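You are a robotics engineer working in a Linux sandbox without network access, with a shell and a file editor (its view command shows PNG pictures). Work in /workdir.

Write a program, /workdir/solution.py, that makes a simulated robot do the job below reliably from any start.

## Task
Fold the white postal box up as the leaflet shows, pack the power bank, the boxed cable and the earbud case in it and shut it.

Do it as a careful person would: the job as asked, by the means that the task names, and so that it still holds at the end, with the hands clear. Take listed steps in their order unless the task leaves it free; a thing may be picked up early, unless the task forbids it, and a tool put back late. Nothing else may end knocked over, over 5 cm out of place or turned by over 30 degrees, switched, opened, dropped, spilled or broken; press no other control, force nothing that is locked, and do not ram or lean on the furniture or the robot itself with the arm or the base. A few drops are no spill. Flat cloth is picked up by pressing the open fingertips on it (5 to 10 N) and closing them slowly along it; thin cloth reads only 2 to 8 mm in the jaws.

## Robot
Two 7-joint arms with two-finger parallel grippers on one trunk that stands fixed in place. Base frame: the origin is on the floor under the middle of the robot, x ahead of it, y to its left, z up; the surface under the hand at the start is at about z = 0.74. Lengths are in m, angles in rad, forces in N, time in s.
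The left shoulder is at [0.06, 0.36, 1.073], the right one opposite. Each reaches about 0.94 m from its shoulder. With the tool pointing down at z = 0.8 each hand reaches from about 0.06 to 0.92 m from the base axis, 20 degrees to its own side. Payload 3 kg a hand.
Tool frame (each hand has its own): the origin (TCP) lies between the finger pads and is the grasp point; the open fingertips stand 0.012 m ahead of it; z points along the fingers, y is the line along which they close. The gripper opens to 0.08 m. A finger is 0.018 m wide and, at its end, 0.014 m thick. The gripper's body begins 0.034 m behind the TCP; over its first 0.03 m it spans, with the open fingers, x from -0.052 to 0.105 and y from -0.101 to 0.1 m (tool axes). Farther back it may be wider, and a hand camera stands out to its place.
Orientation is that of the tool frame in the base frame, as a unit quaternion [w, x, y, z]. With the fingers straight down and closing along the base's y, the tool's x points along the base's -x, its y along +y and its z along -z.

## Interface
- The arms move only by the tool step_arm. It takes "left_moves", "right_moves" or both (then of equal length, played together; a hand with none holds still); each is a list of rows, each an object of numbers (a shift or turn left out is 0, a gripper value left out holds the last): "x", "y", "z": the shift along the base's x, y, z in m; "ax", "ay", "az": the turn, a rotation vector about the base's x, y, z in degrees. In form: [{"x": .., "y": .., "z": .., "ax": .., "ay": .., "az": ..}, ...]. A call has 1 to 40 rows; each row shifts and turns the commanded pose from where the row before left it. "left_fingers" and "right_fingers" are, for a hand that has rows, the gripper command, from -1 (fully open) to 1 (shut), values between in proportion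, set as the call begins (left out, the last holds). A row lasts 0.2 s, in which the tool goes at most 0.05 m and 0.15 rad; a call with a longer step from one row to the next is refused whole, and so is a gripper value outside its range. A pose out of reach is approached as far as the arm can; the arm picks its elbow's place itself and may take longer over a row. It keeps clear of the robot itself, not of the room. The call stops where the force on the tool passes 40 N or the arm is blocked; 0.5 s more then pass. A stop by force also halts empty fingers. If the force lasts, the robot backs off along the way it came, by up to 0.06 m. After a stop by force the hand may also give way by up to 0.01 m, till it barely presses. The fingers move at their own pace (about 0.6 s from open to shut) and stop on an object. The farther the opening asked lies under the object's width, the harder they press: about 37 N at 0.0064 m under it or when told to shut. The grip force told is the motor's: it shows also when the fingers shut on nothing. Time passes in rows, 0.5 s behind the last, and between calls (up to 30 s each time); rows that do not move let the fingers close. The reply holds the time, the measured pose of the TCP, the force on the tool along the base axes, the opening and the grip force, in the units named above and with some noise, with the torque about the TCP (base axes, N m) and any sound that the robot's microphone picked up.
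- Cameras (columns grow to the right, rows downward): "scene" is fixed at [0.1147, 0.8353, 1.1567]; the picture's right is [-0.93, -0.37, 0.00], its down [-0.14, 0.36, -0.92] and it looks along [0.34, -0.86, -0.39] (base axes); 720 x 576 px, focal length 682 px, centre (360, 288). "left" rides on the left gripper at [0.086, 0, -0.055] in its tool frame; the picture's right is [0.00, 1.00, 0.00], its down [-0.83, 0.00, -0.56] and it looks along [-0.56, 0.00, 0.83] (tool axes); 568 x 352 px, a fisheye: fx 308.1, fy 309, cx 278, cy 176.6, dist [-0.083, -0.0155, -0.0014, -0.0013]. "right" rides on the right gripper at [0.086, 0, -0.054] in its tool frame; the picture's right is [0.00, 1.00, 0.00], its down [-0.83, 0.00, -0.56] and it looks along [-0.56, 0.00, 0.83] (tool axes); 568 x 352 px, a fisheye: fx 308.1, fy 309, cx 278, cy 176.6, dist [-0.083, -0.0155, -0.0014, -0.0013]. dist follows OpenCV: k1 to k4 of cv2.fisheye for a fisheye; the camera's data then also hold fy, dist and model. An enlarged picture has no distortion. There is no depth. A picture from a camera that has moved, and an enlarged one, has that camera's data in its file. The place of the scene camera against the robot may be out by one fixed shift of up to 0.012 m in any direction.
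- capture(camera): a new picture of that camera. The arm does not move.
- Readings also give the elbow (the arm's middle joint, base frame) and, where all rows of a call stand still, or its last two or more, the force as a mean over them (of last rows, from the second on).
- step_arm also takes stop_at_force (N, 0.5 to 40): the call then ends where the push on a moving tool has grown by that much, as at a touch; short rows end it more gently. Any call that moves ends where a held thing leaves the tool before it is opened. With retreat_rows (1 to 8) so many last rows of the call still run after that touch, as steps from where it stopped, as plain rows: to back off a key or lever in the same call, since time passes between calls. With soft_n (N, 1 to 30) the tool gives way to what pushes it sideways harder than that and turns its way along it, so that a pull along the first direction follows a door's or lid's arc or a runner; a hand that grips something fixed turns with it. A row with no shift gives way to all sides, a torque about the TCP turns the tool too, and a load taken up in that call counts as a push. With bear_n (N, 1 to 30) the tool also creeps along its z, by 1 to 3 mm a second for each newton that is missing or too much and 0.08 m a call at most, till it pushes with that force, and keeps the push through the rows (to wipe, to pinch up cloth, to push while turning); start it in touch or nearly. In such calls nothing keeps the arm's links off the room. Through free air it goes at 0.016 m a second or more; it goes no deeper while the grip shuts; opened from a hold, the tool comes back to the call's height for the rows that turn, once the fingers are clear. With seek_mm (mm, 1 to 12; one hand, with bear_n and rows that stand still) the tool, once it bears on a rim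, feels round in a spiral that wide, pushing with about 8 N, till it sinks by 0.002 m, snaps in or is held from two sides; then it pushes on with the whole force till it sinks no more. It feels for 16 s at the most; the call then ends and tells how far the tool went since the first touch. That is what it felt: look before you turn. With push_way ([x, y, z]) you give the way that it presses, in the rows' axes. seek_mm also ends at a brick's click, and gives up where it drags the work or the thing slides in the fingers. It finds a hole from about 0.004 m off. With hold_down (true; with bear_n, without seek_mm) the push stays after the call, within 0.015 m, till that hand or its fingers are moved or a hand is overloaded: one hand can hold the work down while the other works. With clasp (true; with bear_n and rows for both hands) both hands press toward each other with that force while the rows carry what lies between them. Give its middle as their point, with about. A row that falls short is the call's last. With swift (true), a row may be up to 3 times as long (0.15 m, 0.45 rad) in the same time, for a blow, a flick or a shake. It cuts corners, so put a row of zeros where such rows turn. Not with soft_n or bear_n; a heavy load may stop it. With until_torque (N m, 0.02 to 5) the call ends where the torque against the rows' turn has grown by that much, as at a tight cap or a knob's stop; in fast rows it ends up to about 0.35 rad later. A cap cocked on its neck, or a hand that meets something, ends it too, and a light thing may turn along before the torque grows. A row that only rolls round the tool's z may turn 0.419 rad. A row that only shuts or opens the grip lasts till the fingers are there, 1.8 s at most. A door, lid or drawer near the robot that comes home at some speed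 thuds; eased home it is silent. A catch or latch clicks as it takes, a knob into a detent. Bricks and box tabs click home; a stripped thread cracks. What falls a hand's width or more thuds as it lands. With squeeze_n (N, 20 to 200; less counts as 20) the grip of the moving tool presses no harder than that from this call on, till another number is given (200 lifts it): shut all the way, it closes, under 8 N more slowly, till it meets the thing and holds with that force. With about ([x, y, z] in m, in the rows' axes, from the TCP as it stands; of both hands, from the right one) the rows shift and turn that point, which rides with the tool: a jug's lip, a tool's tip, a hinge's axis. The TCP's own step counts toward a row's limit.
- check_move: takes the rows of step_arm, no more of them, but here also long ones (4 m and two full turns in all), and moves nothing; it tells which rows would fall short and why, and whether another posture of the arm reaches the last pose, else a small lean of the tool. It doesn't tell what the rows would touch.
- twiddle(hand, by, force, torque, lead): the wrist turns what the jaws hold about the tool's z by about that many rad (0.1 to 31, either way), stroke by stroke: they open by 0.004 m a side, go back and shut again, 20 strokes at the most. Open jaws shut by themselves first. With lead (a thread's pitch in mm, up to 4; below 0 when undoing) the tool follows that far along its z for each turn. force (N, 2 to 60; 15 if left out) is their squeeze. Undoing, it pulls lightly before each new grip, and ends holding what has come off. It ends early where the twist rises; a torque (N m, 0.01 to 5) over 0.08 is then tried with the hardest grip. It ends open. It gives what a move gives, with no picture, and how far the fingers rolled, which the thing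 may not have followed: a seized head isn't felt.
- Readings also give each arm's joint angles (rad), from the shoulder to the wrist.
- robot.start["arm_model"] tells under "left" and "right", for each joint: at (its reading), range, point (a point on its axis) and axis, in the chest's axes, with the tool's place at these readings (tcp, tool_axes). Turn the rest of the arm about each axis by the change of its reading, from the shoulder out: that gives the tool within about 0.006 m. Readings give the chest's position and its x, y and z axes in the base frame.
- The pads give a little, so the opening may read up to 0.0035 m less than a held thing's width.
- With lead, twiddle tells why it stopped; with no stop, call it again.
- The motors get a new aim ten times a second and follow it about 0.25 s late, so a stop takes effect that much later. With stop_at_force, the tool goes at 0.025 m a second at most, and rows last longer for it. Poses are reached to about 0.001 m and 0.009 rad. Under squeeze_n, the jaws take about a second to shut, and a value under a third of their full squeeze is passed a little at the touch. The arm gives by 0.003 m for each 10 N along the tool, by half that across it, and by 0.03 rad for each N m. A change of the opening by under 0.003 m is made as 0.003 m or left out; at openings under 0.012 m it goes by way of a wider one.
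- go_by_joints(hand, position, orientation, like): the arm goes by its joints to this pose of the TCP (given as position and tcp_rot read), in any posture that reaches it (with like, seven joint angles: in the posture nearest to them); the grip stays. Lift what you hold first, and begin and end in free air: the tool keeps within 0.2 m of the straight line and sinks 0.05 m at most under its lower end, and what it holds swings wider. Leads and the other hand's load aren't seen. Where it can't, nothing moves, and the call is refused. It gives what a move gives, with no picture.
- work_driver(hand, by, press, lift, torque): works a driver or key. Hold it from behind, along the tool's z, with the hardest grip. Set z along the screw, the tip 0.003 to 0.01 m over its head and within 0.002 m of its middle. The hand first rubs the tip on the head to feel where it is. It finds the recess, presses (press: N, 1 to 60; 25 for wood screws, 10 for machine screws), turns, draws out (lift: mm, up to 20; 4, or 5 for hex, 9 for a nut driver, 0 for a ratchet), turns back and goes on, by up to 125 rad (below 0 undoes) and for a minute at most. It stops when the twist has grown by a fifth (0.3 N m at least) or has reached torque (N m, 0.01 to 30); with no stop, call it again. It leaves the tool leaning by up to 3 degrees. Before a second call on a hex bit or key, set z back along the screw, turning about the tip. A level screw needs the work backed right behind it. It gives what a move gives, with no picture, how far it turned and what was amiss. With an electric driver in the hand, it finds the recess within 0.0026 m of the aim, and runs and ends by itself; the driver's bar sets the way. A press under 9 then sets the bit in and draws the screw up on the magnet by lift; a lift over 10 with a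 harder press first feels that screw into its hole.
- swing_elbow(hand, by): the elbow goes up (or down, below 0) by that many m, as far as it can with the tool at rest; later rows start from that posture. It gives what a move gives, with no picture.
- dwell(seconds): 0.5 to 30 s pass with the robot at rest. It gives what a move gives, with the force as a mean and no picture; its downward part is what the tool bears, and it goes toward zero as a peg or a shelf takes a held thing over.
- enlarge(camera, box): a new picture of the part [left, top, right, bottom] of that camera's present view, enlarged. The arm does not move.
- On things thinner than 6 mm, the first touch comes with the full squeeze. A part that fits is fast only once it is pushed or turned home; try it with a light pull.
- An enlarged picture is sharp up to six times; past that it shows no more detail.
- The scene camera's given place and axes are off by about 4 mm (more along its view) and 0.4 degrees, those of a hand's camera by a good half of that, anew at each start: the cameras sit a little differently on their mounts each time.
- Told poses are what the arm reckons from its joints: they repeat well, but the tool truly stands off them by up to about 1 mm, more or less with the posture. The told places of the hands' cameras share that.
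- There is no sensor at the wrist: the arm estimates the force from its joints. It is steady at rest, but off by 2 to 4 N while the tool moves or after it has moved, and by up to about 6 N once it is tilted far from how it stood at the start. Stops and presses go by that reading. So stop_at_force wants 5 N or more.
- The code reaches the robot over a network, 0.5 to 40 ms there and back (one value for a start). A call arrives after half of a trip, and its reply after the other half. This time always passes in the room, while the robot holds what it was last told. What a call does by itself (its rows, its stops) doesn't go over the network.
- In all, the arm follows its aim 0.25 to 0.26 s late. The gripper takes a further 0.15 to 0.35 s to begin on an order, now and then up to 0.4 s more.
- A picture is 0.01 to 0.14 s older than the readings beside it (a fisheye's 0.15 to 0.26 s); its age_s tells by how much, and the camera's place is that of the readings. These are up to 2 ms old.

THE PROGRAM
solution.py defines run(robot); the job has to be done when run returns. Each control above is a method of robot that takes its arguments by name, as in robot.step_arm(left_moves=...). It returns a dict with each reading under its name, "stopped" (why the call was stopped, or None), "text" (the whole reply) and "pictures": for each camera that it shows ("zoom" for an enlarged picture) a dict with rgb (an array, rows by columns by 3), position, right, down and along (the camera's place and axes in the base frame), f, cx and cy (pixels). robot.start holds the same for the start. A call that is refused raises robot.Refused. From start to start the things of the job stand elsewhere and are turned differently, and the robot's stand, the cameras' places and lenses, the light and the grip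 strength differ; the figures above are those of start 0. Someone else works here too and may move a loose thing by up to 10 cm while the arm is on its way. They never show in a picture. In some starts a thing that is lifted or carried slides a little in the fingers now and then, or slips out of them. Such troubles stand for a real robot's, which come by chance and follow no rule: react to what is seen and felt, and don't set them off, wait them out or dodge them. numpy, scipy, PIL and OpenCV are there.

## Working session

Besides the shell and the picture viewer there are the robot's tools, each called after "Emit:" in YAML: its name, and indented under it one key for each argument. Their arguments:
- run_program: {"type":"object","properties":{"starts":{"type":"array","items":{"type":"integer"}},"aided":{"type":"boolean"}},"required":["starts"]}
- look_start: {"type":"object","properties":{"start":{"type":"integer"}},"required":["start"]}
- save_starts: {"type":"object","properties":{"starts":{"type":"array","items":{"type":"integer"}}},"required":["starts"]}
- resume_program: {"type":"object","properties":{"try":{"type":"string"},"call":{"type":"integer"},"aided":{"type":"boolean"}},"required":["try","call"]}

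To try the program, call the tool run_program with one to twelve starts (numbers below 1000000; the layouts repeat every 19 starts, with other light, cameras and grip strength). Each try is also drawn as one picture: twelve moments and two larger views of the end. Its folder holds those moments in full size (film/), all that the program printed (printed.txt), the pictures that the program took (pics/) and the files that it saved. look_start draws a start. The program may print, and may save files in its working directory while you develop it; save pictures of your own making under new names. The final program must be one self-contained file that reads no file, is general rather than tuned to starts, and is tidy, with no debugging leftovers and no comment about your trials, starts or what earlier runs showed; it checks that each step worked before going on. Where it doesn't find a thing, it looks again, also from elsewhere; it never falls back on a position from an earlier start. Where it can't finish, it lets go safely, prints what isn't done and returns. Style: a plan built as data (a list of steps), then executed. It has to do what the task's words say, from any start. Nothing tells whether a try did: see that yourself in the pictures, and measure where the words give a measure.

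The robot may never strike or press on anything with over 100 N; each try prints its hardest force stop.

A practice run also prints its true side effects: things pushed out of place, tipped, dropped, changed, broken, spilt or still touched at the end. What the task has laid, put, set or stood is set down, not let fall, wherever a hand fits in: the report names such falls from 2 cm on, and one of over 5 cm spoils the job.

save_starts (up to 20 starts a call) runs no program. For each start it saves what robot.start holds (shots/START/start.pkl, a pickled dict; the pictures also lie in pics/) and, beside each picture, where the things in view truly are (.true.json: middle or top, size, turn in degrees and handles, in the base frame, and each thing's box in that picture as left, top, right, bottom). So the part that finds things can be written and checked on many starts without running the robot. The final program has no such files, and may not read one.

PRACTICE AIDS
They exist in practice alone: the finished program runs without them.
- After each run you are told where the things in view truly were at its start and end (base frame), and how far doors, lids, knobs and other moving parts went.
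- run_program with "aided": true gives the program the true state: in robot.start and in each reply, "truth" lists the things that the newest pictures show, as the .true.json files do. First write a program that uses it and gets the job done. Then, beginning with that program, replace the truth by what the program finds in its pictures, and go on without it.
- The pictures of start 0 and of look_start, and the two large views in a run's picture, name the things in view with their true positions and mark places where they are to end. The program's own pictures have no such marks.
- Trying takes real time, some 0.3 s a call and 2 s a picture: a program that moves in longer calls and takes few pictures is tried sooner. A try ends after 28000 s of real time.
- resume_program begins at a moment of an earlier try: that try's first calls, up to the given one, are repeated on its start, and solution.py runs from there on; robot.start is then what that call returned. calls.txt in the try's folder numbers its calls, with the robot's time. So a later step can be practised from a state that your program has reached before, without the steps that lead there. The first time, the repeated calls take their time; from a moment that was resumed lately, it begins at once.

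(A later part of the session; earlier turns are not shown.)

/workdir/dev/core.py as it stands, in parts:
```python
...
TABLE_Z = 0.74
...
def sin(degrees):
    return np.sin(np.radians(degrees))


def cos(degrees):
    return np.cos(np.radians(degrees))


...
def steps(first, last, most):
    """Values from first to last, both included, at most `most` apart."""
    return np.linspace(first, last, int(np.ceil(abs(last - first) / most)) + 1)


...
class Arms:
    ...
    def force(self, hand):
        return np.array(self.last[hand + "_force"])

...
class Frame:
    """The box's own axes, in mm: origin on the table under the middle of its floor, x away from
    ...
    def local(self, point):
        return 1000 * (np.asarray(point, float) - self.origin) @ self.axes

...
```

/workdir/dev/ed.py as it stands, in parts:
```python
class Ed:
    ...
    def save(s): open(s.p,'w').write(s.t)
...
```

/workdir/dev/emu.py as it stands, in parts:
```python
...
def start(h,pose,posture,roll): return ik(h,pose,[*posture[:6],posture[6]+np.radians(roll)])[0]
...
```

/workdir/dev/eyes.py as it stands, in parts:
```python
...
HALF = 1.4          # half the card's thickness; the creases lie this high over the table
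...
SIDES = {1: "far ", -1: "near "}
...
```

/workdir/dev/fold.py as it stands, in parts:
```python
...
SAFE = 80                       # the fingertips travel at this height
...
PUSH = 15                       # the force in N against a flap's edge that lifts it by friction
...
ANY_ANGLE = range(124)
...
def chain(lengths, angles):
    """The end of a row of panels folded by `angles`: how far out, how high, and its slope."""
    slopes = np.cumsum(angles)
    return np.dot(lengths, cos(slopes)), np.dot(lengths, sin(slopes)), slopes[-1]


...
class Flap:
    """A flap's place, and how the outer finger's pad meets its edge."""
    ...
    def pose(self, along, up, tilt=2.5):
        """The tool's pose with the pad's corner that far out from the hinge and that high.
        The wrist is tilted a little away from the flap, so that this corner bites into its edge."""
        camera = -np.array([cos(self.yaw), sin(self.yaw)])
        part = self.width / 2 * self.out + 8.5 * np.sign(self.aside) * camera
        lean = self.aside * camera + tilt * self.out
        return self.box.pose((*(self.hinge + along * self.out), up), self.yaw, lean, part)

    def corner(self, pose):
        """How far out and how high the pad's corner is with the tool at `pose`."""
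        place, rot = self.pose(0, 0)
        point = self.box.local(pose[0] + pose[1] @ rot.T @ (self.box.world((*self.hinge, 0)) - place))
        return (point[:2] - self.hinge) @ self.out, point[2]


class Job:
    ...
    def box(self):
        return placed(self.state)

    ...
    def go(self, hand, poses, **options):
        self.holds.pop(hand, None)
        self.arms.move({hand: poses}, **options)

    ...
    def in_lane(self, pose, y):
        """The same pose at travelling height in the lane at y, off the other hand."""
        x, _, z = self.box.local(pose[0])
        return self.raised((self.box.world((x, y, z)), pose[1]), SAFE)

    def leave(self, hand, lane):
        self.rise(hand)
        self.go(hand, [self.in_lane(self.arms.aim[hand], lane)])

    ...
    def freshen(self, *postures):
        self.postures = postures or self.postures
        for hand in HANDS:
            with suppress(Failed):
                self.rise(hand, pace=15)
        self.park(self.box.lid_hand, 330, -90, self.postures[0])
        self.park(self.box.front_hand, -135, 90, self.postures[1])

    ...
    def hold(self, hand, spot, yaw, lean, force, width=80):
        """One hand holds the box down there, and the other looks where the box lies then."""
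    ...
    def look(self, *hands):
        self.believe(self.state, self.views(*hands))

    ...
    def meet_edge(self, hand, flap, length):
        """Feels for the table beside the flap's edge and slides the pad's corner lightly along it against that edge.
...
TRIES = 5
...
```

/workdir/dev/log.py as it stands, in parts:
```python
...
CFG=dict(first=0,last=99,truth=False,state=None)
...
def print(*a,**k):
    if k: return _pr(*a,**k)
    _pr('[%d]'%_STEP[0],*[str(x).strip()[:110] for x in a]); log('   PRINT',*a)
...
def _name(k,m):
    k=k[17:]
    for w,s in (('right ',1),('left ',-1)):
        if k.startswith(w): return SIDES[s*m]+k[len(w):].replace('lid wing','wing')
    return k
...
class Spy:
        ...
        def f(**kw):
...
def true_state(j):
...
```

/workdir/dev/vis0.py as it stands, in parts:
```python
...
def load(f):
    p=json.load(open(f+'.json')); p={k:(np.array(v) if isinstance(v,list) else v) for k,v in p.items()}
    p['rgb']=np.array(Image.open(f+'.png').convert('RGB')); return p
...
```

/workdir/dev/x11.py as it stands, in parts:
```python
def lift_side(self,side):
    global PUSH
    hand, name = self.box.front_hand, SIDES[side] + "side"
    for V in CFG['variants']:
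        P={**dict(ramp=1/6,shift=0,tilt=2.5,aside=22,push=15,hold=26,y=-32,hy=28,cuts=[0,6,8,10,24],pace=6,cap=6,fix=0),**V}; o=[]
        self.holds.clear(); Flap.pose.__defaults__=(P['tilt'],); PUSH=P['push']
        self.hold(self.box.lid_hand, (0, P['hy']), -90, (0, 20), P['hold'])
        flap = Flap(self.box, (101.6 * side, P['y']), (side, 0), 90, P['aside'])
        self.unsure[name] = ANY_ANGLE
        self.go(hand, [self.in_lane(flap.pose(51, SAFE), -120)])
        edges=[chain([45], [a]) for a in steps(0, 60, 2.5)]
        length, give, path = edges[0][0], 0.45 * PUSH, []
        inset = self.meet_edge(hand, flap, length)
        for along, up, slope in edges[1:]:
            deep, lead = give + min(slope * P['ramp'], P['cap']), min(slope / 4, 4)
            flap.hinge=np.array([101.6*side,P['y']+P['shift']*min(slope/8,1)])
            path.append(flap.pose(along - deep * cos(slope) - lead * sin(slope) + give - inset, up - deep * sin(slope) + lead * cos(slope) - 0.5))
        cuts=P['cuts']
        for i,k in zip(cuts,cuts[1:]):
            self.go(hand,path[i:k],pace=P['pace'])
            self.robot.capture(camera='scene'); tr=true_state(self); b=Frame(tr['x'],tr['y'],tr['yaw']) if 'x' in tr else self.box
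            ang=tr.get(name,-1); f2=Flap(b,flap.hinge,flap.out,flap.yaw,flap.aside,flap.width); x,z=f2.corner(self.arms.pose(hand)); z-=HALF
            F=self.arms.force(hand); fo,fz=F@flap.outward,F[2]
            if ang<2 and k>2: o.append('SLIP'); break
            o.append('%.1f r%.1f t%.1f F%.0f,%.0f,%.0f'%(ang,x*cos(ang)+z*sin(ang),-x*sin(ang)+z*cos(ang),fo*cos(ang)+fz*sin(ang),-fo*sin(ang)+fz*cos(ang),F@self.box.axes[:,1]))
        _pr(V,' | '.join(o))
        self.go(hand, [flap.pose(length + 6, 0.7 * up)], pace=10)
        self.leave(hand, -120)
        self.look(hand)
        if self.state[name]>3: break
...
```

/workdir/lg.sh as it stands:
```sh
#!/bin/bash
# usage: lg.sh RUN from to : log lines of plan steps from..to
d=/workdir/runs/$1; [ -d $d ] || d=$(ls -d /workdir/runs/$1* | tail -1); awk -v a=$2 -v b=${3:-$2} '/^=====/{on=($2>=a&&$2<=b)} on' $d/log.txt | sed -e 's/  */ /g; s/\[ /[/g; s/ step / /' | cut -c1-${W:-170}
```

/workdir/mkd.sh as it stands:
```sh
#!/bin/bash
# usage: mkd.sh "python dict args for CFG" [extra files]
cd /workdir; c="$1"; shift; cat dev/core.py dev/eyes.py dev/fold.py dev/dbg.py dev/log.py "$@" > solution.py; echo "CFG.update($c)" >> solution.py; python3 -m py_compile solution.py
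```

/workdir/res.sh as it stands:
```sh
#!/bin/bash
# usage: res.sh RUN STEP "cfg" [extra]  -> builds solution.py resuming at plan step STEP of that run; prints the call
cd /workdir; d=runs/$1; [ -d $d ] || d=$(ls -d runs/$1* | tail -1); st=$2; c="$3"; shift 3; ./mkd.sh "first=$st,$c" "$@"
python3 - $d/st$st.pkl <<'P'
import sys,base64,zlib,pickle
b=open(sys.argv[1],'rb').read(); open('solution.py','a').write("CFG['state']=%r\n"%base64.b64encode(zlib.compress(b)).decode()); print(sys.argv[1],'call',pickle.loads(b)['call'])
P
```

Emit:
resume_program:
  try: "128_start13"
  call: 108
  aided: true

```text
start 13: the program ran to its end; ended at 272 s after 108 calls; force stops 0; side effects: post box is still touched; picture: runs/133_start13/film.png
truly, at the start (base frame, m): white postal box middle [0.534, 0.122, 0.741], turned 170.0 degrees; power bank middle [0.437, 0.363, 0.75], turned 92.0 degrees; white postal box inside top [0.534, 0.121, 0.743], turned 170.0 degrees; boxed cable middle [0.593, -0.359, 0.75], turned -125.0 degrees; earbud case middle [0.755, -0.167, 0.75], turned 140.0 degrees; white postal box lid flap middle [0.485, -0.156, 0.741], turned to 0.0 degrees (shut 90.0, open 0.0); white postal box left lid wing middle [0.612, -0.091, 0.741], turned to 0.0 degrees (shut 90.0, open 0.0); white postal box front wall middle [0.552, 0.22, 0.741], turned to -0.0 degrees (shut 90.0, open 0.0); white postal box right side middle [0.412, 0.144, 0.741], turned to 0.0 degrees (shut 90.0, open 0.0); white postal box right front ear middle [0.43, 0.244, 0.741], turned to -0.0 degrees (shut 90.0, open 0.0); white postal box wall top middle [0.556, 0.246, 0.741], turned to -0.0 degrees (shut 90.0, open 0.0); white postal box lid middle [0.5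, -0.068, 0.741], turned to -0.0 degrees (shut 90.0, open 0.0); white postal box inner wall middle [0.561, 0.271, 0.741], turned to 0.0 degrees (shut 90.0, open 0.0); white postal box back wall middle [0.517, 0.025, 0.741], turned to -0.0 degrees (shut 90.0, open 0.0); white postal box right back ear middle [0.395, 0.047, 0.741], turned to 0.0 degrees (shut 90.0, open 0.0); white postal box left side middle [0.657, 0.101, 0.741], turned to 0.0 degrees (shut 90.0, open 0.0)
truly, at the end (base frame, m): white postal box middle [0.571, 0.057, 0.741], turned 174.0 degrees; power bank middle [0.53, 0.445, 0.75], turned 180.0 degrees; white postal box inside top [0.571, 0.055, 0.743], turned 174.0 degrees; boxed cable middle [0.593, -0.382, 0.75], turned -180.0 degrees; earbud case middle [0.801, -0.347, 0.75], turned -1.0 degrees; white postal box back wall middle [0.561, -0.042, 0.742], turned to 0.0 degrees (shut 90.0, open 0.0); white postal box left side middle [0.693, 0.044, 0.75], turned to 22.8 degrees (shut 90.0, open 0.0); white postal box right side middle [0.448, 0.069, 0.744], turned to 5.4 degrees (shut 90.0, open 0.0); white postal box front wall middle [0.581, 0.155, 0.742], turned to 0.0 degrees (shut 90.0, open 0.0); white postal box left back ear middle [0.683, -0.054, 0.75], turned to 0.0 degrees (shut 90.0, open 0.0); white postal box right back ear middle [0.438, -0.029, 0.744], turned to 0.0 degrees (shut 90.0, open 0.0); white postal box wall top middle [0.584, 0.181, 0.742], turned to -0.0 degrees (shut 90.0, open 0.0); white postal box lid middle [0.552, -0.136, 0.742], turned to -0.1 degrees (shut 90.0, open 0.0); white postal box left front ear middle [0.703, 0.146, 0.75], turned to 0.0 degrees (shut 90.0, open 0.0); white postal box inner wall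 middle [0.586, 0.206, 0.742], turned to -0.0 degrees (shut 90.0, open 0.0); white postal box right front ear middle [0.458, 0.17, 0.744], turned to 0.0 degrees (shut 90.0, open 0.0)
truly, parts that move: white postal box lid flap turns from 90 (shut) to 0 (open) degrees: 0 at the start, 0 to 0 on the way, 0 at the end; white postal box left lid wing turns from 90 (shut) to 0 (open) degrees: 0 at the start, 0 to 0 on the way, 0 at the end; white postal box front wall turns from 90 (shut) to 0 (open) degrees: -0 at the start, -0 to -0 on the way, 0 at the end; white postal box right side turns from 90 (shut) to 0 (open) degrees: 0 at the start, 0 to 23 on the way, 5.4 at the end; white postal box right front ear turns from 90 (shut) to 0 (open) degrees: -0 at the start, -0 to -0 on the way, 0 at the end; white postal box wall top turns from 90 (shut) to 0 (open) degrees: -0 at the start, -0 to -0 on the way, -0 at the end; white postal box lid turns from 90 (shut) to 0 (open) degrees: -0 at the start, -0.1 to -0 on the way, -0.1 at the end; white postal box inner wall turns from 90 (shut) to 0 (open) degrees: 0 at the start, 0 to 0 on the way, -0 at the end
{'ramp': 0.7, 'cap': 10, 'cuts': [0, 6, 8, 10, 14, 24]} 9.0 r44.0 t0.3 F17,-4,-6 | 12.1 r44.1 t0.5 F18,-6,-6 | SLIP
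{'ramp': 0.7, 'cap': 10, 'cuts': [0, 6, 8, 10, 14, 24]} 10.7 r44.1 t0.2 F19,-4,-8 | 12.7 r44.1 t0.4 F18,-5,-8 | 15.8 r44.2 t0.5 F18,-6,-8 | 23.0 r44.2 t0.4 F20,-6,-7 | 5.3 r22.5 t23.2 F2,-0,-1
{'ramp': 0.7, 'cap': 10, 'cuts': [0, 6, 8, 10, 14, 24]} 17.6 r44.3 t0.3 F20,-5,-3 | 21.5 r44.5 t0.4 F19,-4,-5 | 26.4 r44.6 t0.5 F18,-5,-5 | 33.7 r44.3 t0.4 F17,-5,-5 | 52.5 r44.8 t0.6 F21,-4,-4
nside=0/0 nside=6/5 fside=27/23
[3] END call 216 t=272
```

```bash
cd /workdir; sed -i "s/self.hold(self.box.lid_hand, (0, P\['hy'\]), -90, (0, 20), P\['hold'\])/self.hold(self.box.lid_hand, (-side*P.get('hx',0), P['hy']), -90, (0, P.get('hl',20)), P['hold'])/" dev/x11.py; ./res.sh 128_start13 3 "last=3,sides=[-1,1],variants=[dict(hx=40,hy=8,ramp=0.3,cuts=[0,6,8,10,14,24])]*2" dev/x11.py
```

```text
runs/128_start13/st3.pkl call 108
```

Emit:
resume_program:
  try: "128_start13"
  call: 108
  aided: true

```text
start 13: the program ran to its end; ended at 255 s after 75 calls; force stops 1, the hardest at 40 N; side effects: none; picture: runs/134_start13/film.png
truly, at the start (base frame, m): white postal box middle [0.534, 0.122, 0.741], turned 170.0 degrees; power bank middle [0.437, 0.363, 0.75], turned 92.0 degrees; white postal box inside top [0.534, 0.121, 0.743], turned 170.0 degrees; boxed cable middle [0.593, -0.359, 0.75], turned -125.0 degrees; earbud case middle [0.755, -0.167, 0.75], turned 140.0 degrees; white postal box lid flap middle [0.485, -0.156, 0.741], turned to 0.0 degrees (shut 90.0, open 0.0); white postal box left lid wing middle [0.612, -0.091, 0.741], turned to 0.0 degrees (shut 90.0, open 0.0); white postal box front wall middle [0.552, 0.22, 0.741], turned to -0.0 degrees (shut 90.0, open 0.0); white postal box right side middle [0.412, 0.144, 0.741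], turned to 0.0 degrees (shut 90.0, open 0.0); white postal box right front ear middle [0.43, 0.244, 0.741], turned to -0.0 degrees (shut 90.0, open 0.0); white postal box wall top middle [0.556, 0.246, 0.741], turned to -0.0 degrees (shut 90.0, open 0.0); white postal box lid middle [0.5, -0.068, 0.741], turned to -0.0 degrees (shut 90.0, open 0.0); white postal box inner wall middle [0.561, 0.271, 0.741], turned to 0.0 degrees (shut 90.0, open 0.0); white postal box back wall middle [0.517, 0.025, 0.741], turned to -0.0 degrees (shut 90.0, open 0.0); white postal box right back ear middle [0.395, 0.047, 0.741], turned to 0.0 degrees (shut 90.0, open 0.0); white postal box left side middle [0.657, 0.101, 0.741], turned to 0.0 degrees (shut 90.0, open 0.0)
truly, at the end (base frame, m): white postal box middle [0.566, 0.06, 0.742], turned 179.0 degrees; power bank middle [0.53, 0.445, 0.75], turned 180.0 degrees; white postal box inside top [0.566, 0.059, 0.743], turned 179.0 degrees; earbud case middle [0.801, -0.347, 0.75], turned -1.0 degrees; white postal box left front ear middle [0.692, 0.16, 0.742], turned to 0.0 degrees (shut 90.0, open 0.0); white postal box back wall middle [0.564, -0.039, 0.741], turned to -0.0 degrees (shut 90.0, open 0.0); white postal box left side middle [0.69, 0.058, 0.742], turned to 0.2 degrees (shut 90.0, open 0.0); white postal box right back ear middle [0.44, -0.036, 0.742], turned to 0.1 degrees (shut 90.0, open 0.0); white postal box right side middle [0.442, 0.063, 0.742], turned to 0.1 degrees (shut 90.0, open 0.0); white postal box front wall middle [0.568, 0.16, 0.742], turned to 0.0 degrees (shut 90.0, open 0.0); white postal box wall top middle [0.568, 0.186, 0.742], turned to -0.0 degrees (shut 90.0, open 0.0); white postal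 box inner wall middle [0.569, 0.211, 0.742], turned to -0.0 degrees (shut 90.0, open 0.0); white postal box lid middle [0.562, -0.133, 0.741], turned to 0.0 degrees (shut 90.0, open 0.0); white postal box right lid wing middle [0.448, -0.134, 0.742], turned to 0.0 degrees (shut 90.0, open 0.0); white postal box left back ear middle [0.688, -0.04, 0.742], turned to 0.1 degrees (shut 90.0, open 0.0); white postal box right front ear middle [0.444, 0.164, 0.742], turned to 0.0 degrees (shut 90.0, open 0.0)
truly, parts that move: white postal box lid flap turns from 90 (shut) to 0 (open) degrees: 0 at the start, 0 to 0 on the way, 0 at the end; white postal box left lid wing turns from 90 (shut) to 0 (open) degrees: 0 at the start, 0 to 0 on the way, 0 at the end; white postal box front wall turns from 90 (shut) to 0 (open) degrees: -0 at the start, -0 to -0 on the way, 0 at the end; white postal box right side turns from 90 (shut) to 0 (open) degrees: 0 at the start, 0 to 0.1 on the way, 0.1 at the end; white postal box right front ear turns from 90 (shut) to 0 (open) degrees: -0 at the start, -0 to -0 on the way, 0 at the end; white postal box wall top turns from 90 (shut) to 0 (open) degrees: -0 at the start, -0 to -0 on the way, -0 at the end; white postal box lid turns from 90 (shut) to 0 (open) degrees: -0 at the start, -0 to -0 on the way, 0 at the end; white postal box inner wall turns from 90 (shut) to 0 (open) degrees: 0 at the start, 0 to 0 on the way, -0 at the end
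{'hx': 40, 'hy': 8, 'ramp': 0.3, 'cuts': [0, 6, 8, 10, 14, 24]} SLIP
{'hx': 40, 'hy': 8, 'ramp': 0.3, 'cuts': [0, 6, 8, 10, 14, 24]} SLIP
[3] the arm stopped: stopped in row 6 (right hand): the force on the tool passed its limit at 40 N (the readings a
nside=0/0 nside=-0/0
[3] NOT DONE
```

```bash
cd /workdir; W=150 ./lg.sh 134 3 | sed -n '8,22p;62,80p'; python3 - <<'E'
from PIL import Image
import glob
fs=sorted(glob.glob('/workdir/runs/134_start13/pics/*scene*.png')); print(fs)
im=Image.open(fs[1] if len(fs)>1 else fs[0]); im.save('/workdir/pics/t.png')
E
```

```text
 LOOK (115, 'left') [0.1 0.2 0.1] | x 0.5645 y 0.0625 yaw 179.01
 AGREE [229.4 54048. 139. ]
117 t188 *W [-113.2 -115.2 85.4] F[0 -1 -1] o80 L [39.9 9.1 5.8] F[-2 4 25] o80 e52 j0.3 e36 j0.6
118 t189 *W [-113.1 -23.6 85. ] F[-1 -1 0] o80 L [39.9 9.1 5.8] F[-2 2 25] o80 e45 j0.2 e36 j0.6
119 t191 *W [-112. -23.4 13.1] F[-1 0 2] o80 L [39.9 9.1 5.8] F[-2 4 26] o80 e40 j0.0 e36 j0.6
120 t192 *W [-111.6 -23.7 5.6] F[0 -1 8] o80 L [39.9 9.1 5.8] F[-2 3 25] o80 e40 j0.0 e36 j0.6
121 t193 *W [-111.6 -23.7 5.6] F[-1 0 6] o80 L [39.9 9.1 5.8] F[-2 4 25] o80 e40 j0.0 e36 j0.6
122 t194 *W [-107.4 -23.8 5.6] F[-5 -1 4] o80 L [39.9 9. 5.8] F[-1 4 25] o80 e40 j0.0 e36 j0.6
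123 t195 *W [-106.1 -23.6 5.6] F[-8 -2 5] o80 L [40. 9.1 5.8] F[-1 3 25] o80 e41 j0.1 e36 j0.6
124 t196 *W [-105.7 -23.5 5.5] F[-16 -3 7] o80 L [40.1 9.1 5.8] F[-1 3 25] o80 e41 j0.1 e36 j0.6
125 t197 *W [-93.1 -23.6 16.4] F[-1 0 -1] o80 L [43.1 10.4 5.8] F[6 3 25] o79 e42 j0.1 e36 j0.6
128 t199 *W [-113. -24.3 32.6] F[0 1 0] o80 L [43.1 10.4 5.7] F[6 3 24] o79 e41 j0.1 e36 j0.6
129 t200 *W [-113.5 -24.3 80.6] F[0 -1 0] o80 L [43. 10.4 5.7] F[7 3 24] o79 e45 j0.2 e36 j0.6
130 t201 *W [-113.1 -115.4 81.2] F[0 0 0] o80 L [43. 10.4 5.7] F[6 4 25] o79 e51 j0.2 e36 j0.6
131 t203 *W [-0.4 -134.7 170. ] F[-1 0 0] o80 L [42.9 10.4 5.7] F[6 3 25] o79 e46 j0.9 e36 j0.6
173 t245 *W [106.3 -25. 5.6] F[4 0 1] o80 L [-40.1 7.3 5.8] F[0 1 25] o80 e44 j0.7 e36 j0.4
174 t246 *W [105.4 -25.9 5.5] F[10 1 2] o80 L [-40.6 7.1 5.8] F[-1 1 25] o80 e44 j0.7 e36 j0.4
175 t247 *W [104.2 -26.4 5.5] F[11 0 2] o80 L [-41.6 7.6 5.8] F[-3 2 25] o80 e44 j0.7 e36 j0.4
176 t248 *W [104. -26.5 5.5] F[13 1 3] o80 L [-41.7 7.5 5.8] F[-4 3 25] o80 e44 j0.7 e36 j0.4
177 t249 *W [100.4 -28.5 15.5] F[-2 -1 0] o80 d[7.2 -4.3 -1.3] row 6 (right hand): the force on the tool passed its limit at 40 e44 j0.7 e36 j0.4
 PRINT the arm stopped: stopped in row 6 (right hand): the force on the tool passed its limit at 40 N (the readings are from after the stop); the comm
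178 t250 *W [100.4 -28.1 15.7] F[-2 -1 0] o80 e44 j0.7 e36 j0.4
179 t252 *W [100.4 -28.9 81.2] F[-1 0 0] o80 e45 j0.7 e36 j0.4
180 t252 *W [98.6 -67. 81.2] F[-2 0 1] o80 e47 j0.8 e36 j0.4
181 t253 *L [-42.7 7.5 6.2] F[-1 1 1] o80 e48 j0.8 e36 j0.4
182 t254 *L [-43.2 8.1 79.9] F[1 2 0] o80 e48 j0.8 e38 j0.5
183 t255 *L [-41.7 46. 80.7] F[1 0 0] o80 d[-0.9 -2.2 0. ] e47 j0.8 e41 j0.5
 PRINT NOT DONE
['/workdir/runs/134_start13/pics/133_scene.png', '/workdir/runs/134_start13/pics/141_scene.png', '/workdir/runs/134_start13/pics/152_scene.png', '/workdir/runs/134_start13/pics/153_scene.png', '/workdir/runs/134_start13/pics/159_scene.png', '/workdir/runs/134_start13/pics/168_scene.png', '/workdir/runs/134_start13/pics/179_scene.png', '/workdir/runs/134_start13/pics/180_scene.png', '/workdir/runs/134_start13/pics/186_scene.png', '/workdir/runs/134_start13/pics/194_scene.png']
```

```bash
cd /workdir; python3 - <<'E'
from PIL import Image
import glob
fs=sorted(glob.glob('/workdir/runs/132_start13/pics/*scene*.png')); print([f[-13:-10] for f in fs])
ims=[Image.open(f).crop((120,100,600,480)).resize((840,665),Image.LANCZOS) for f in (fs[4],'/workdir/runs/134_start13/pics/141_scene.png')]
o=Image.new('RGB',(1680,665)); o.paste(ims[0],(0,0)); o.paste(ims[1],(840,0)); o.save('/workdir/pics/t.png')
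E
```

```text
['132', '139', '150', '151', '153', '154', '156', '157', '159', '160', '162', '163', '169', '178', '189', '190', '192', '193', '195', '196', '198', '199', '201', '202', '204', '205', '207', '208', '210', '211', '213', '214', '220']
```

View /workdir/pics/t.png

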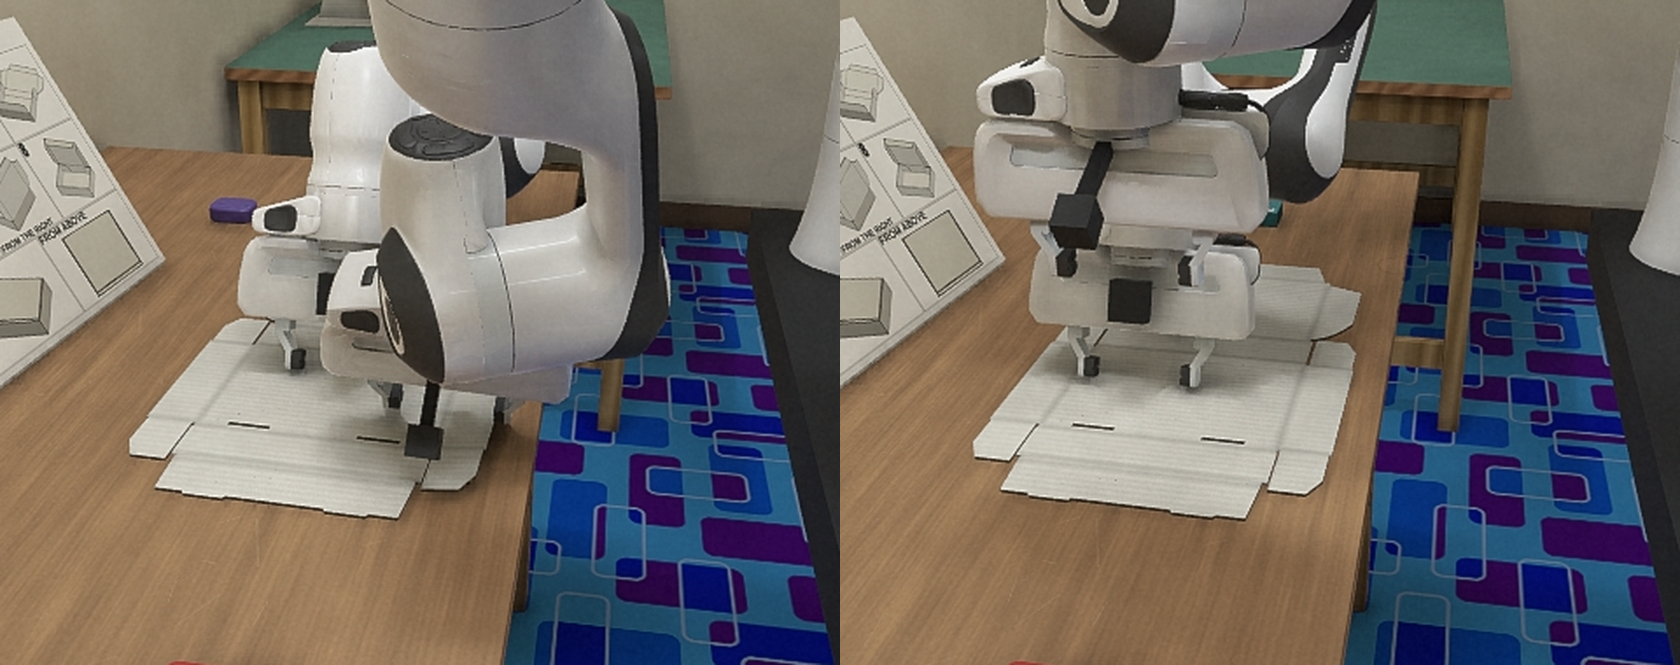

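```bash
cd /workdir; python3 - <<'E'
import pickle,glob
d=pickle.load(open(sorted(glob.glob('shots/*/start.pkl'))[0],'rb')); m=d['arm_model']['left']; print([j['range'] for j in (m['joints'] if 'joints' in m else m)] if not isinstance(m,dict) or 'joints' in m else m.keys())
E
for s in 12 9 10 15 3; do echo == $s; W=150 ./lg.sh 128_start$s 4 | grep -E "\*W \[-(7|8|9|10)[0-9.]+ -2|nside" | awk '/nside/{print prev2; print prev; print substr($0,1,90)} {prev2=prev; prev=$0}' | head -6 | cut -c1-130; done
```

```text
dict_keys(['at', 'range', 'point', 'axis', 'slides', 'tcp', 'tool_axes'])
== 12
114 t166 L [0. 27.7 6.2] F[3 3 29] o80 *W [-106. -23.3 5.2] F[-14 1 3] o80 e39 j0.0 e39 j0.5
115 t171 L [2.6 28.2 6.1] F[9 4 28] o80 *W [-84.2 -23.9 40.6] F[-22 -2 18] o80 e39 j0.0 e39 j0.4
 LOOK (120, 'right') [-1.3 -0.6 -0. ] fside=34/25 nside=20/24 | x 0.3775 y 0.0486 yaw 0.88
== 9
132 t195 L [1.1 27.9 5.7] F[2 3 26] o80 *W [-104.3 -24.4 5.3] F[-14 -3 5] o80 e31 j-0.2 e37 j0.5
133 t200 L [3. 28.6 5.6] F[5 3 25] o80 *W [-71.6 -23. 34.3] F[0 -1 0] o80 e31 j-0.2 e37 j0.4
 LOOK (138, 'right') [-0.7 1.9 0.2] fside=42/25 nside=1/2 | x 0.3665 y 0.0602 yaw -0.23
155 t222 L [3.1 28.1 5.6] F[2 1 27] o80 *W [-104.2 -23.2 5.1] F[-14 -3 5] o80 e31 j-0.2 e37 j0.4
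156 t227 L [5.5 28.8 5.6] F[7 2 27] o80 *W [-75.7 -22.3 34.9] F[-6 -1 3] o80 e31 j-0.2 e37 j0.4
 LOOK (161, 'right') [-0.6 1.9 0.2] fside=42/25 nside=37/30 | x 0.3688 y 0.0615 yaw 0.49
== 10
111 t156 *W [-105.5 -24.8 5.1] F[-16 -3 6] o80 L [0.1 27.9 5.9] F[3 2 24] o80 e34 j-0.1 e36 j0.3
112 t161 *W [-72. -24.4 33.8] F[-1 1 0] o80 L [2.3 29.7 6.1] F[7 5 24] o79 e41 j0.1 e36 j0.3
 LOOK (117, 'left') [0.7 0.4 0.3] nside=2/0 | x 0.5234 y 0.0559 yaw 179.63
135 t186 *W [-103.6 -23.8 4.9] F[-14 -3 2] o80 L [3.8 29.7 6.1] F[5 2 22] o80 e38 j-0.0 e36 j0.3
136 t191 *W [-72.6 -23.5 34.5] F[-1 1 0] o80 L [4.8 30.9 5.9] F[7 4 22] o80 e42 j0.1 e36 j0.3
 LOOK (141, 'left') [0.7 0. 0.2] nside=7/4 | x 0.5270 y 0.0535 yaw 178.26
== 15
128 t183 L [-0.9 28.6 5.9] F[1 3 22] o80 *W [-105.3 -23.4 5.8] F[-16 -4 7] o80 e38 j0.5 e38 j-0.0
129 t188 L [2.2 29.8 5.9] F[6 3 22] o80 *W [-74.5 -23.1 33.7] F[-1 -2 0] o80 e38 j0.5 e41 j0.1
 LOOK (134, 'right') [-0.3 2.5 -0.1] nside=-1/0 | x 0.5611 y -0.0561 yaw 0.72
151 t210 L [1.7 28.3 5.9] F[1 2 23] o80 *W [-105.5 -23.6 6. ] F[-16 -5 8] o80 e38 j0.5 e39 j0.0
152 t215 L [4.7 30. 6. ] F[7 3 21] o80 *W [-74.2 -24.4 34.3] F[-2 0 -1] o80 e38 j0.5 e42 j0.1
 LOOK (157, 'right') [-0.3 2.8 -0.1] nside=-1/0 | x 0.5632 y -0.0540 yaw 1.59
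== 3
127 t174 L [2. 26.9 6.1] F[-3 2 24] o80 *W [-104.6 -22.6 5.5] F[-15 -3 4] o80 e32 j0.6 e40 j0.2
128 t179 L [5.7 28.8 6.2] F[4 2 22] o80 *W [-74.3 -22.3 34.8] F[-2 -1 -1] o80 d[-0.1 1.8 0.4] e32 j0.6 e40 j0.3
 LOOK (133, 'right') [-0. 0. -0.2] fside=34/27 nside=-1/0 | x 0.6676 y -0.0676 yaw 0.89
152 t202 L [3.7 27.8 6.2] F[2 -1 23] o80 *W [-104.2 -23.3 5.5] F[-14 -2 6] o80 e32 j0.6 e40 j0.2
153 t208 L [6.3 29.1 6.1] F[4 2 22] o79 *W [-72.6 -23.2 35. ] F[-3 -2 -1] o80 e32 j0.6 e41 j0.3
 LOOK (158, 'right') [0.1 0.6 -0.1] fside=34/27 nside=-1/0 | x 0.6703 y -0.0651 yaw 2.10
```

```bash
cd /workdir; python3 - <<'E'
import pickle,glob
d=pickle.load(open(sorted(glob.glob('shots/*/start.pkl'))[0],'rb')); m=d['arm_model']['left']; print(m['range'])
E
cat > dev/x12.py <<'E'

def lift_side(self,side):
    global PUSH
    name = SIDES[side] + "side"
    for V in CFG['variants']:
        P={**dict(ramp=1/6,shift=0,tilt=2.5,aside=22,push=15,hold=26,y=-32,hy=28,hx=0,hl=20,cuts=[0,6,8,10,24],pace=6,cap=6,swap=1,post=None,width=80,step=2.5,lead=.25),**V}; o=[]
        s=P['swap']; hand,other=(self.box.front_hand,self.box.lid_hand)[::s]
        if P['post']: self.freshen(*P['post'])
        self.holds.clear(); Flap.pose.__defaults__=(P['tilt'],); PUSH=P['push']
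        self.hold(other, (-side*P['hx'], s*P['hy']), -90*s, (0, s*P['hl']), P['hold'])
        flap = Flap(self.box, (101.6 * side, s*P['y']), (side, 0), 90*s, P['aside'], P['width'])
        self.unsure[name] = ANY_ANGLE
        self.go(hand, [self.in_lane(flap.pose(51, SAFE), -120*s)])
        edges=[chain([45], [a]) for a in steps(0, 60, P['step'])]
        length, give, path = edges[0][0], 0.45 * PUSH, []
        inset = self.meet_edge(hand, flap, length)
        for along, up, slope in edges[1:]:
            deep, lead = give + min(slope * P['ramp'], P['cap']), min(slope * P['lead'], 4)
            flap.hinge=np.array([101.6*side,s*(P['y']+P['shift']*min(slope/8,1))])
            path.append(flap.pose(along - deep * cos(slope) - lead * sin(slope) + give - inset, up - deep * sin(slope) + lead * cos(slope) - 0.5))
        cuts=P['cuts']
        for i,k in zip(cuts,cuts[1:]):
            self.go(hand,path[i:k],pace=P['pace'])
            self.robot.capture(camera='scene'); tr=true_state(self); b=Frame(tr['x'],tr['y'],tr['yaw']) if 'x' in tr else self.box
            ang=tr.get(name,-1); f2=Flap(b,flap.hinge,flap.out,flap.yaw,flap.aside,flap.width); x,z=f2.corner(self.arms.pose(hand)); z-=HALF
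            F=self.arms.force(hand); fo,fz=F@flap.outward,F[2]
            if ang<2 and k>2: o.append('SLIP'); break
            o.append('%.1f r%.1f t%.1f F%.0f,%.0f,%.0f j%.2f'%(ang,x*cos(ang)+z*sin(ang),-x*sin(ang)+z*cos(ang),fo*cos(ang)+fz*sin(ang),-fo*sin(ang)+fz*cos(ang),F@self.box.axes[:,1],self.arms.last[hand+'_joint angles'][5]))
        _pr({k:v for k,v in V.items() if k not in('post','cuts')},' | '.join(o))
        self.go(hand, [flap.pose(length + 6, 0.7 * up)], pace=10)
        self.leave(hand, -120*s)
        self.look(hand)
        if self.state[name]>3: break
_ls=lift_side
def lift_side(self,side):
    for s in CFG.get('sides',[side]): _ls(self,s)
Job.lift_side=lift_side; TRIES=1
E
./res.sh 128_start13 3 "last=3,sides=[-1],variants=[dict(post=(ELBOW_OUT,ELBOW_UP))]*2" dev/x12.py
```

```text
[[-2.86234, 2.86234], [-1.72788, 1.72788], [-2.86234, 2.86234], [0.10472, 3.03687], [-2.86234, 2.86234], [-0.57596, 3.12414], [-3.64774, 2.07694]]
runs/128_start13/st3.pkl call 108
```

Emit:
resume_program:
  try: "128_start13"
  call: 108
  aided: true

```text
start 13: the program ran to its end; ended at 243 s after 63 calls; force stops 0; side effects: post box is still touched; picture: runs/135_start13/film.png
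truly, at the start (base frame, m): white postal box middle [0.534, 0.122, 0.741], turned 170.0 degrees; power bank middle [0.437, 0.363, 0.75], turned 92.0 degrees; white postal box inside top [0.534, 0.121, 0.743], turned 170.0 degrees; boxed cable middle [0.593, -0.359, 0.75], turned -125.0 degrees; earbud case middle [0.755, -0.167, 0.75], turned 140.0 degrees; white postal box lid flap middle [0.485, -0.156, 0.741], turned to 0.0 degrees (shut 90.0, open 0.0); white postal box left lid wing middle [0.612, -0.091, 0.741], turned to 0.0 degrees (shut 90.0, open 0.0); white postal box front wall middle [0.552, 0.22, 0.741], turned to -0.0 degrees (shut 90.0, open 0.0); white postal box right side middle [0.412, 0.144, 0.741], turned to 0.0 degrees (shut 90.0, open 0.0); white postal box right front ear middle [0.43, 0.244, 0.741], turned to -0.0 degrees (shut 90.0, open 0.0); white postal box wall top middle [0.556, 0.246, 0.741], turned to -0.0 degrees (shut 90.0, open 0.0); white postal box lid middle [0.5, -0.068, 0.741], turned to -0.0 degrees (shut 90.0, open 0.0); white postal box inner wall middle [0.561, 0.271, 0.741], turned to 0.0 degrees (shut 90.0, open 0.0); white postal box back wall middle [0.517, 0.025, 0.741], turned to -0.0 degrees (shut 90.0, open 0.0); white postal box right back ear middle [0.395, 0.047, 0.741], turned to 0.0 degrees (shut 90.0, open 0.0); white postal box left side middle [0.657, 0.101, 0.741], turned to 0.0 degrees (shut 90.0, open 0.0)
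truly, at the end (base frame, m): white postal box middle [0.571, 0.06, 0.741], turned 177.0 degrees; power bank middle [0.53, 0.445, 0.75], turned 180.0 degrees; white postal box inside top [0.571, 0.058, 0.743], turned 177.0 degrees; boxed cable middle [0.593, -0.382, 0.75], turned -180.0 degrees; earbud case middle [0.801, -0.347, 0.75], turned -1.0 degrees; white postal box back wall middle [0.566, -0.039, 0.742], turned to 0.0 degrees (shut 90.0, open 0.0); white postal box left side middle [0.695, 0.054, 0.742], turned to 0.0 degrees (shut 90.0, open 0.0); white postal box right side middle [0.447, 0.066, 0.742], turned to 0.0 degrees (shut 90.0, open 0.0); white postal box front wall middle [0.576, 0.159, 0.742], turned to 0.0 degrees (shut 90.0, open 0.0); white postal box left back ear middle [0.69, -0.045, 0.742], turned to 0.0 degrees (shut 90.0, open 0.0); white postal box right back ear middle [0.442, -0.033, 0.742], turned to 0.0 degrees (shut 90.0, open 0.0); white postal box wall top middle [0.577, 0.185, 0.742], turned to -0.0 degrees (shut 90.0, open 0.0); white postal box lid middle [0.562, -0.133, 0.742], turned to -0.0 degrees (shut 90.0, open 0.0); white postal box inner wall middle [0.578, 0.21, 0.742], turned to -0.0 degrees (shut 90.0, open 0.0); white postal box left front ear middle [0.7, 0.155, 0.742], turned to 0.0 degrees (shut 90.0, open 0.0); white postal box right front ear middle [0.452, 0.167, 0.742], turned to 0.0 degrees (shut 90.0, open 0.0)
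truly, parts that move: white postal box lid flap turns from 90 (shut) to 0 (open) degrees: 0 at the start, 0 to 0 on the way, 0 at the end; white postal box left lid wing turns from 90 (shut) to 0 (open) degrees: 0 at the start, 0 to 0 on the way, 0 at the end; white postal box front wall turns from 90 (shut) to 0 (open) degrees: -0 at the start, -0 to -0 on the way, 0 at the end; white postal box right side turns from 90 (shut) to 0 (open) degrees: 0 at the start, 0 to 12.2 on the way, 0 at the end; white postal box right front ear turns from 90 (shut) to 0 (open) degrees: -0 at the start, -0 to -0 on the way, 0 at the end; white postal box wall top turns from 90 (shut) to 0 (open) degrees: -0 at the start, -0 to -0 on the way, -0 at the end; white postal box lid turns from 90 (shut) to 0 (open) degrees: -0 at the start, -0 to -0 on the way, -0 at the end; white postal box inner wall turns from 90 (shut) to 0 (open) degrees: 0 at the start, 0 to 0 on the way, -0 at the end
{} 11.7 r44.2 t-0.3 F14,-6,-5 j0.17 | SLIP
{} 12.2 r44.2 t-0.2 F13,-6,-5 j0.14 | SLIP
nside=-0/0 nside=1/0
[3] END call 171 t=242
```

```bash
cd /workdir; python3 - <<'E'
t=open('dev/x12.py').read()
a=t.index("        for along, up, slope in edges[1:]:"); b=t.index("            self.robot.capture(camera='scene')")
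t=t[:a]+'''        more,side_=0,0
        def at(along,up,slope):
            deep, lead = give + min(slope * P['ramp'], P['cap']) + more, min(slope * P['lead'], 4)
            flap.hinge=np.array([101.6*side,s*(P['y']+P['shift']*min(slope/8,1))+side_])
            return flap.pose(along - deep * cos(slope) - lead * sin(slope) + give - inset, up - deep * sin(slope) + lead * cos(slope) - 0.5)
        cuts=P['cuts']; up=edges[-1][1]
        for i,k in zip(cuts,cuts[1:]):
            self.go(hand,[at(*e) for e in edges[i+1:k+1] or [edges[k]]],pace=P['pace'])
'''+t[b:]
t=t.replace("        _pr({k:v","""            if P.get('want') and k<=P.get('upto',4):
                more+=np.clip(0.5*(P['want']-fo),-2,3); side_+=0.4*(F@self.box.axes[:,1])
        _pr('more %.1f side %.1f'%(more,side_),{k:v""")
t=t.replace("j%.2f'","H%s'").replace("self.arms.last[hand+'_joint angles'][5]","np.int32(self.arms.force(other)@self.box.axes)")
open('dev/x12.py','w').write(t)
E
./res.sh 128_start13 3 "last=3,sides=[-1,1],variants=[dict(hx=40,hy=8,want=18,cuts=[0,2,2,4,4,6,8,12,24])]*2" dev/x12.py
```

```text
runs/128_start13/st3.pkl call 108
```

Emit:
resume_program:
  try: "128_start13"
  call: 108
  aided: true

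```text
start 13: the program ran to its end; ended at 301 s after 165 calls; force stops 0; side effects: post box is still touched; picture: runs/136_start13/film.png
truly, at the start (base frame, m): white postal box middle [0.534, 0.122, 0.741], turned 170.0 degrees; power bank middle [0.437, 0.363, 0.75], turned 92.0 degrees; white postal box inside top [0.534, 0.121, 0.743], turned 170.0 degrees; boxed cable middle [0.593, -0.359, 0.75], turned -125.0 degrees; earbud case middle [0.755, -0.167, 0.75], turned 140.0 degrees; white postal box lid flap middle [0.485, -0.156, 0.741], turned to 0.0 degrees (shut 90.0, open 0.0); white postal box left lid wing middle [0.612, -0.091, 0.741], turned to 0.0 degrees (shut 90.0, open 0.0); white postal box front wall middle [0.552, 0.22, 0.741], turned to -0.0 degrees (shut 90.0, open 0.0); white postal box right side middle [0.412, 0.144, 0.741], turned to 0.0 degrees (shut 90.0, open 0.0); white postal box right front ear middle [0.43, 0.244, 0.741], turned to -0.0 degrees (shut 90.0, open 0.0); white postal box wall top middle [0.556, 0.246, 0.741], turned to -0.0 degrees (shut 90.0, open 0.0); white postal box lid middle [0.5, -0.068, 0.741], turned to -0.0 degrees (shut 90.0, open 0.0); white postal box inner wall middle [0.561, 0.271, 0.741], turned to 0.0 degrees (shut 90.0, open 0.0); white postal box back wall middle [0.517, 0.025, 0.741], turned to -0.0 degrees (shut 90.0, open 0.0); white postal box right back ear middle [0.395, 0.047, 0.741], turned to 0.0 degrees (shut 90.0, open 0.0); white postal box left side middle [0.657, 0.101, 0.741], turned to 0.0 degrees (shut 90.0, open 0.0)
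truly, at the end (base frame, m): white postal box middle [0.567, 0.061, 0.741], turned 177.0 degrees; power bank middle [0.53, 0.445, 0.75], turned 180.0 degrees; white postal box inside top [0.567, 0.06, 0.743], turned 177.0 degrees; boxed cable middle [0.593, -0.382, 0.75], turned -180.0 degrees; earbud case middle [0.801, -0.347, 0.75], turned -1.0 degrees; white postal box right side middle [0.443, 0.067, 0.742], turned to 0.1 degrees (shut 90.0, open 0.0); white postal box back wall middle [0.562, -0.038, 0.742], turned to 0.0 degrees (shut 90.0, open 0.0); white postal box front wall middle [0.572, 0.16, 0.742], turned to 0.0 degrees (shut 90.0, open 0.0); white postal box right back ear middle [0.438, -0.031, 0.742], turned to 0.0 degrees (shut 90.0, open 0.0); white postal box right front ear middle [0.448, 0.169, 0.742], turned to 0.0 degrees (shut 90.0, open 0.0); white postal box wall top middle [0.573, 0.186, 0.742], turned to -0.0 degrees (shut 90.0, open 0.0); white postal box left side middle [0.689, 0.055, 0.751], turned to 24.7 degrees (shut 90.0, open 0.0); white postal box inner wall middle [0.574, 0.212, 0.742], turned to -0.0 degrees (shut 90.0, open 0.0); white postal box left back ear middle [0.684, -0.043, 0.751], turned to 0.1 degrees (shut 90.0, open 0.0); white postal box lid middle [0.557, -0.132, 0.742], turned to -0.0 degrees (shut 90.0, open 0.0); white postal box left front ear middle [0.694, 0.157, 0.751], turned to 0.0 degrees (shut 90.0, open 0.0)
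truly, parts that move: white postal box lid flap turns from 90 (shut) to 0 (open) degrees: 0 at the start, 0 to 0 on the way, 0 at the end; white postal box left lid wing turns from 90 (shut) to 0 (open) degrees: 0 at the start, 0 to 0 on the way, 0 at the end; white postal box front wall turns from 90 (shut) to 0 (open) degrees: -0 at the start, -0 to -0 on the way, 0 at the end; white postal box right side turns from 90 (shut) to 0 (open) degrees: 0 at the start, 0 to 10.1 on the way, 0.1 at the end; white postal box right front ear turns from 90 (shut) to 0 (open) degrees: -0 at the start, -0 to -0 on the way, 0 at the end; white postal box wall top turns from 90 (shut) to 0 (open) degrees: -0 at the start, -0 to -0 on the way, -0 at the end; white postal box lid turns from 90 (shut) to 0 (open) degrees: -0 at the start, -0 to -0 on the way, -0 at the end; white postal box inner wall turns from 90 (shut) to 0 (open) degrees: 0 at the start, 0 to 0 on the way, -0 at the end
more 6.0 side -1.5 {'hx': 40, 'hy': 8, 'want': 18} 2.1 r44.0 t-0.4 F13,-2,-2 H[ 3  3 24] | 2.7 r44.1 t-0.4 F15,-1,-1 H[ 5  2 23] | 7.0 r43.8 t-0.5 F15,-4,-2 H[ 7  3 23] | 7.0 r44.1 t-0.5 F16,-4,0 H[ 8  2 23] | 10.1 r44.0 t0.6 F18,-4,-1 H[ 9  3 22] | SLIP
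more 7.4 side -3.8 {'hx': 40, 'hy': 8, 'want': 18} 2.9 r44.1 t-0.3 F12,-1,-4 H[ 2  2 23] | 2.6 r43.9 t-0.3 F14,0,-2 H[ 4  3 22] | 6.1 r44.0 t-0.2 F15,-3,-3 H[ 6  3 21] | 6.7 r44.0 t0.2 F16,-3,-1 H[ 7  3 21] | SLIP
more 4.2 side -1.2 {'hx': 40, 'hy': 8, 'want': 18} 5.9 r44.4 t-0.5 F11,-3,-0 H[-4  4 24] | 7.4 r44.3 t-0.4 F16,-3,-1 H[-6  4 25] | 13.5 r44.2 t-0.6 F17,-6,-1 H[-7  3 25] | 13.3 r44.3 t-0.5 F16,-5,-1 H[-7  3 25] | SLIP
more 3.4 side -2.1 {'hx': 40, 'hy': 8, 'want': 18} 5.2 r44.4 t-0.7 F14,-4,-3 H[-3  2 24] | 5.9 r44.6 t-0.4 F16,-3,-1 H[-5  3 25] | 11.4 r44.3 t-0.4 F17,-6,-0 H[-6  3 25] | 11.4 r44.3 t-0.4 F17,-5,-1 H[-7  3 25] | 17.0 r44.2 t-0.2 F18,-7,-0 H[-8  3 25] | 22.4 r44.5 t-0.3 F19,-7,-1 H[-8  3 25] | 31.3 r44.7 t-0.1 F21,-7,0 H[-9  4 26] | 55.4 r44.6 t-0.3 F23,-5,-0 H[-8  3 25]
nside=-0/0 nside=0/0 fside=0/0 fside=27/25
[3] END call 273 t=301
```

```bash
cd /workdir; python3 - <<'E'
t=open('dev/x12.py').read()
t=t.replace("            if P.get('want')","""            T=self.robot.fresh; k_=[k for k in T if _name(k,self.box.mirror)==name and 'now' in T[k]]
            o[-1]+=' hz%.1f tilt%s box%s\\n'%(1000*(T[k_[0]]['pivot'][2]-TABLE_Z) if k_ else -1,T.get('white postal box',{}).get('tilt'),np.array([*self.box.local(b.origin)[:2],b.yaw-self.box.yaw]))
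            if P.get('want')""")
open('dev/x12.py','w').write(t)
E
./res.sh 128_start13 3 "last=3,sides=[-1],variants=[dict(step=1.25,cuts=[0,1,8,11,12,13,14,15,16,17,18,48]),dict(step=1.25,push=11,ramp=0.1,cuts=[0,1,8,11,12,13,14,15,16,17,18,48])]" dev/x12.py
```

```text
runs/128_start13/st3.pkl call 108
```

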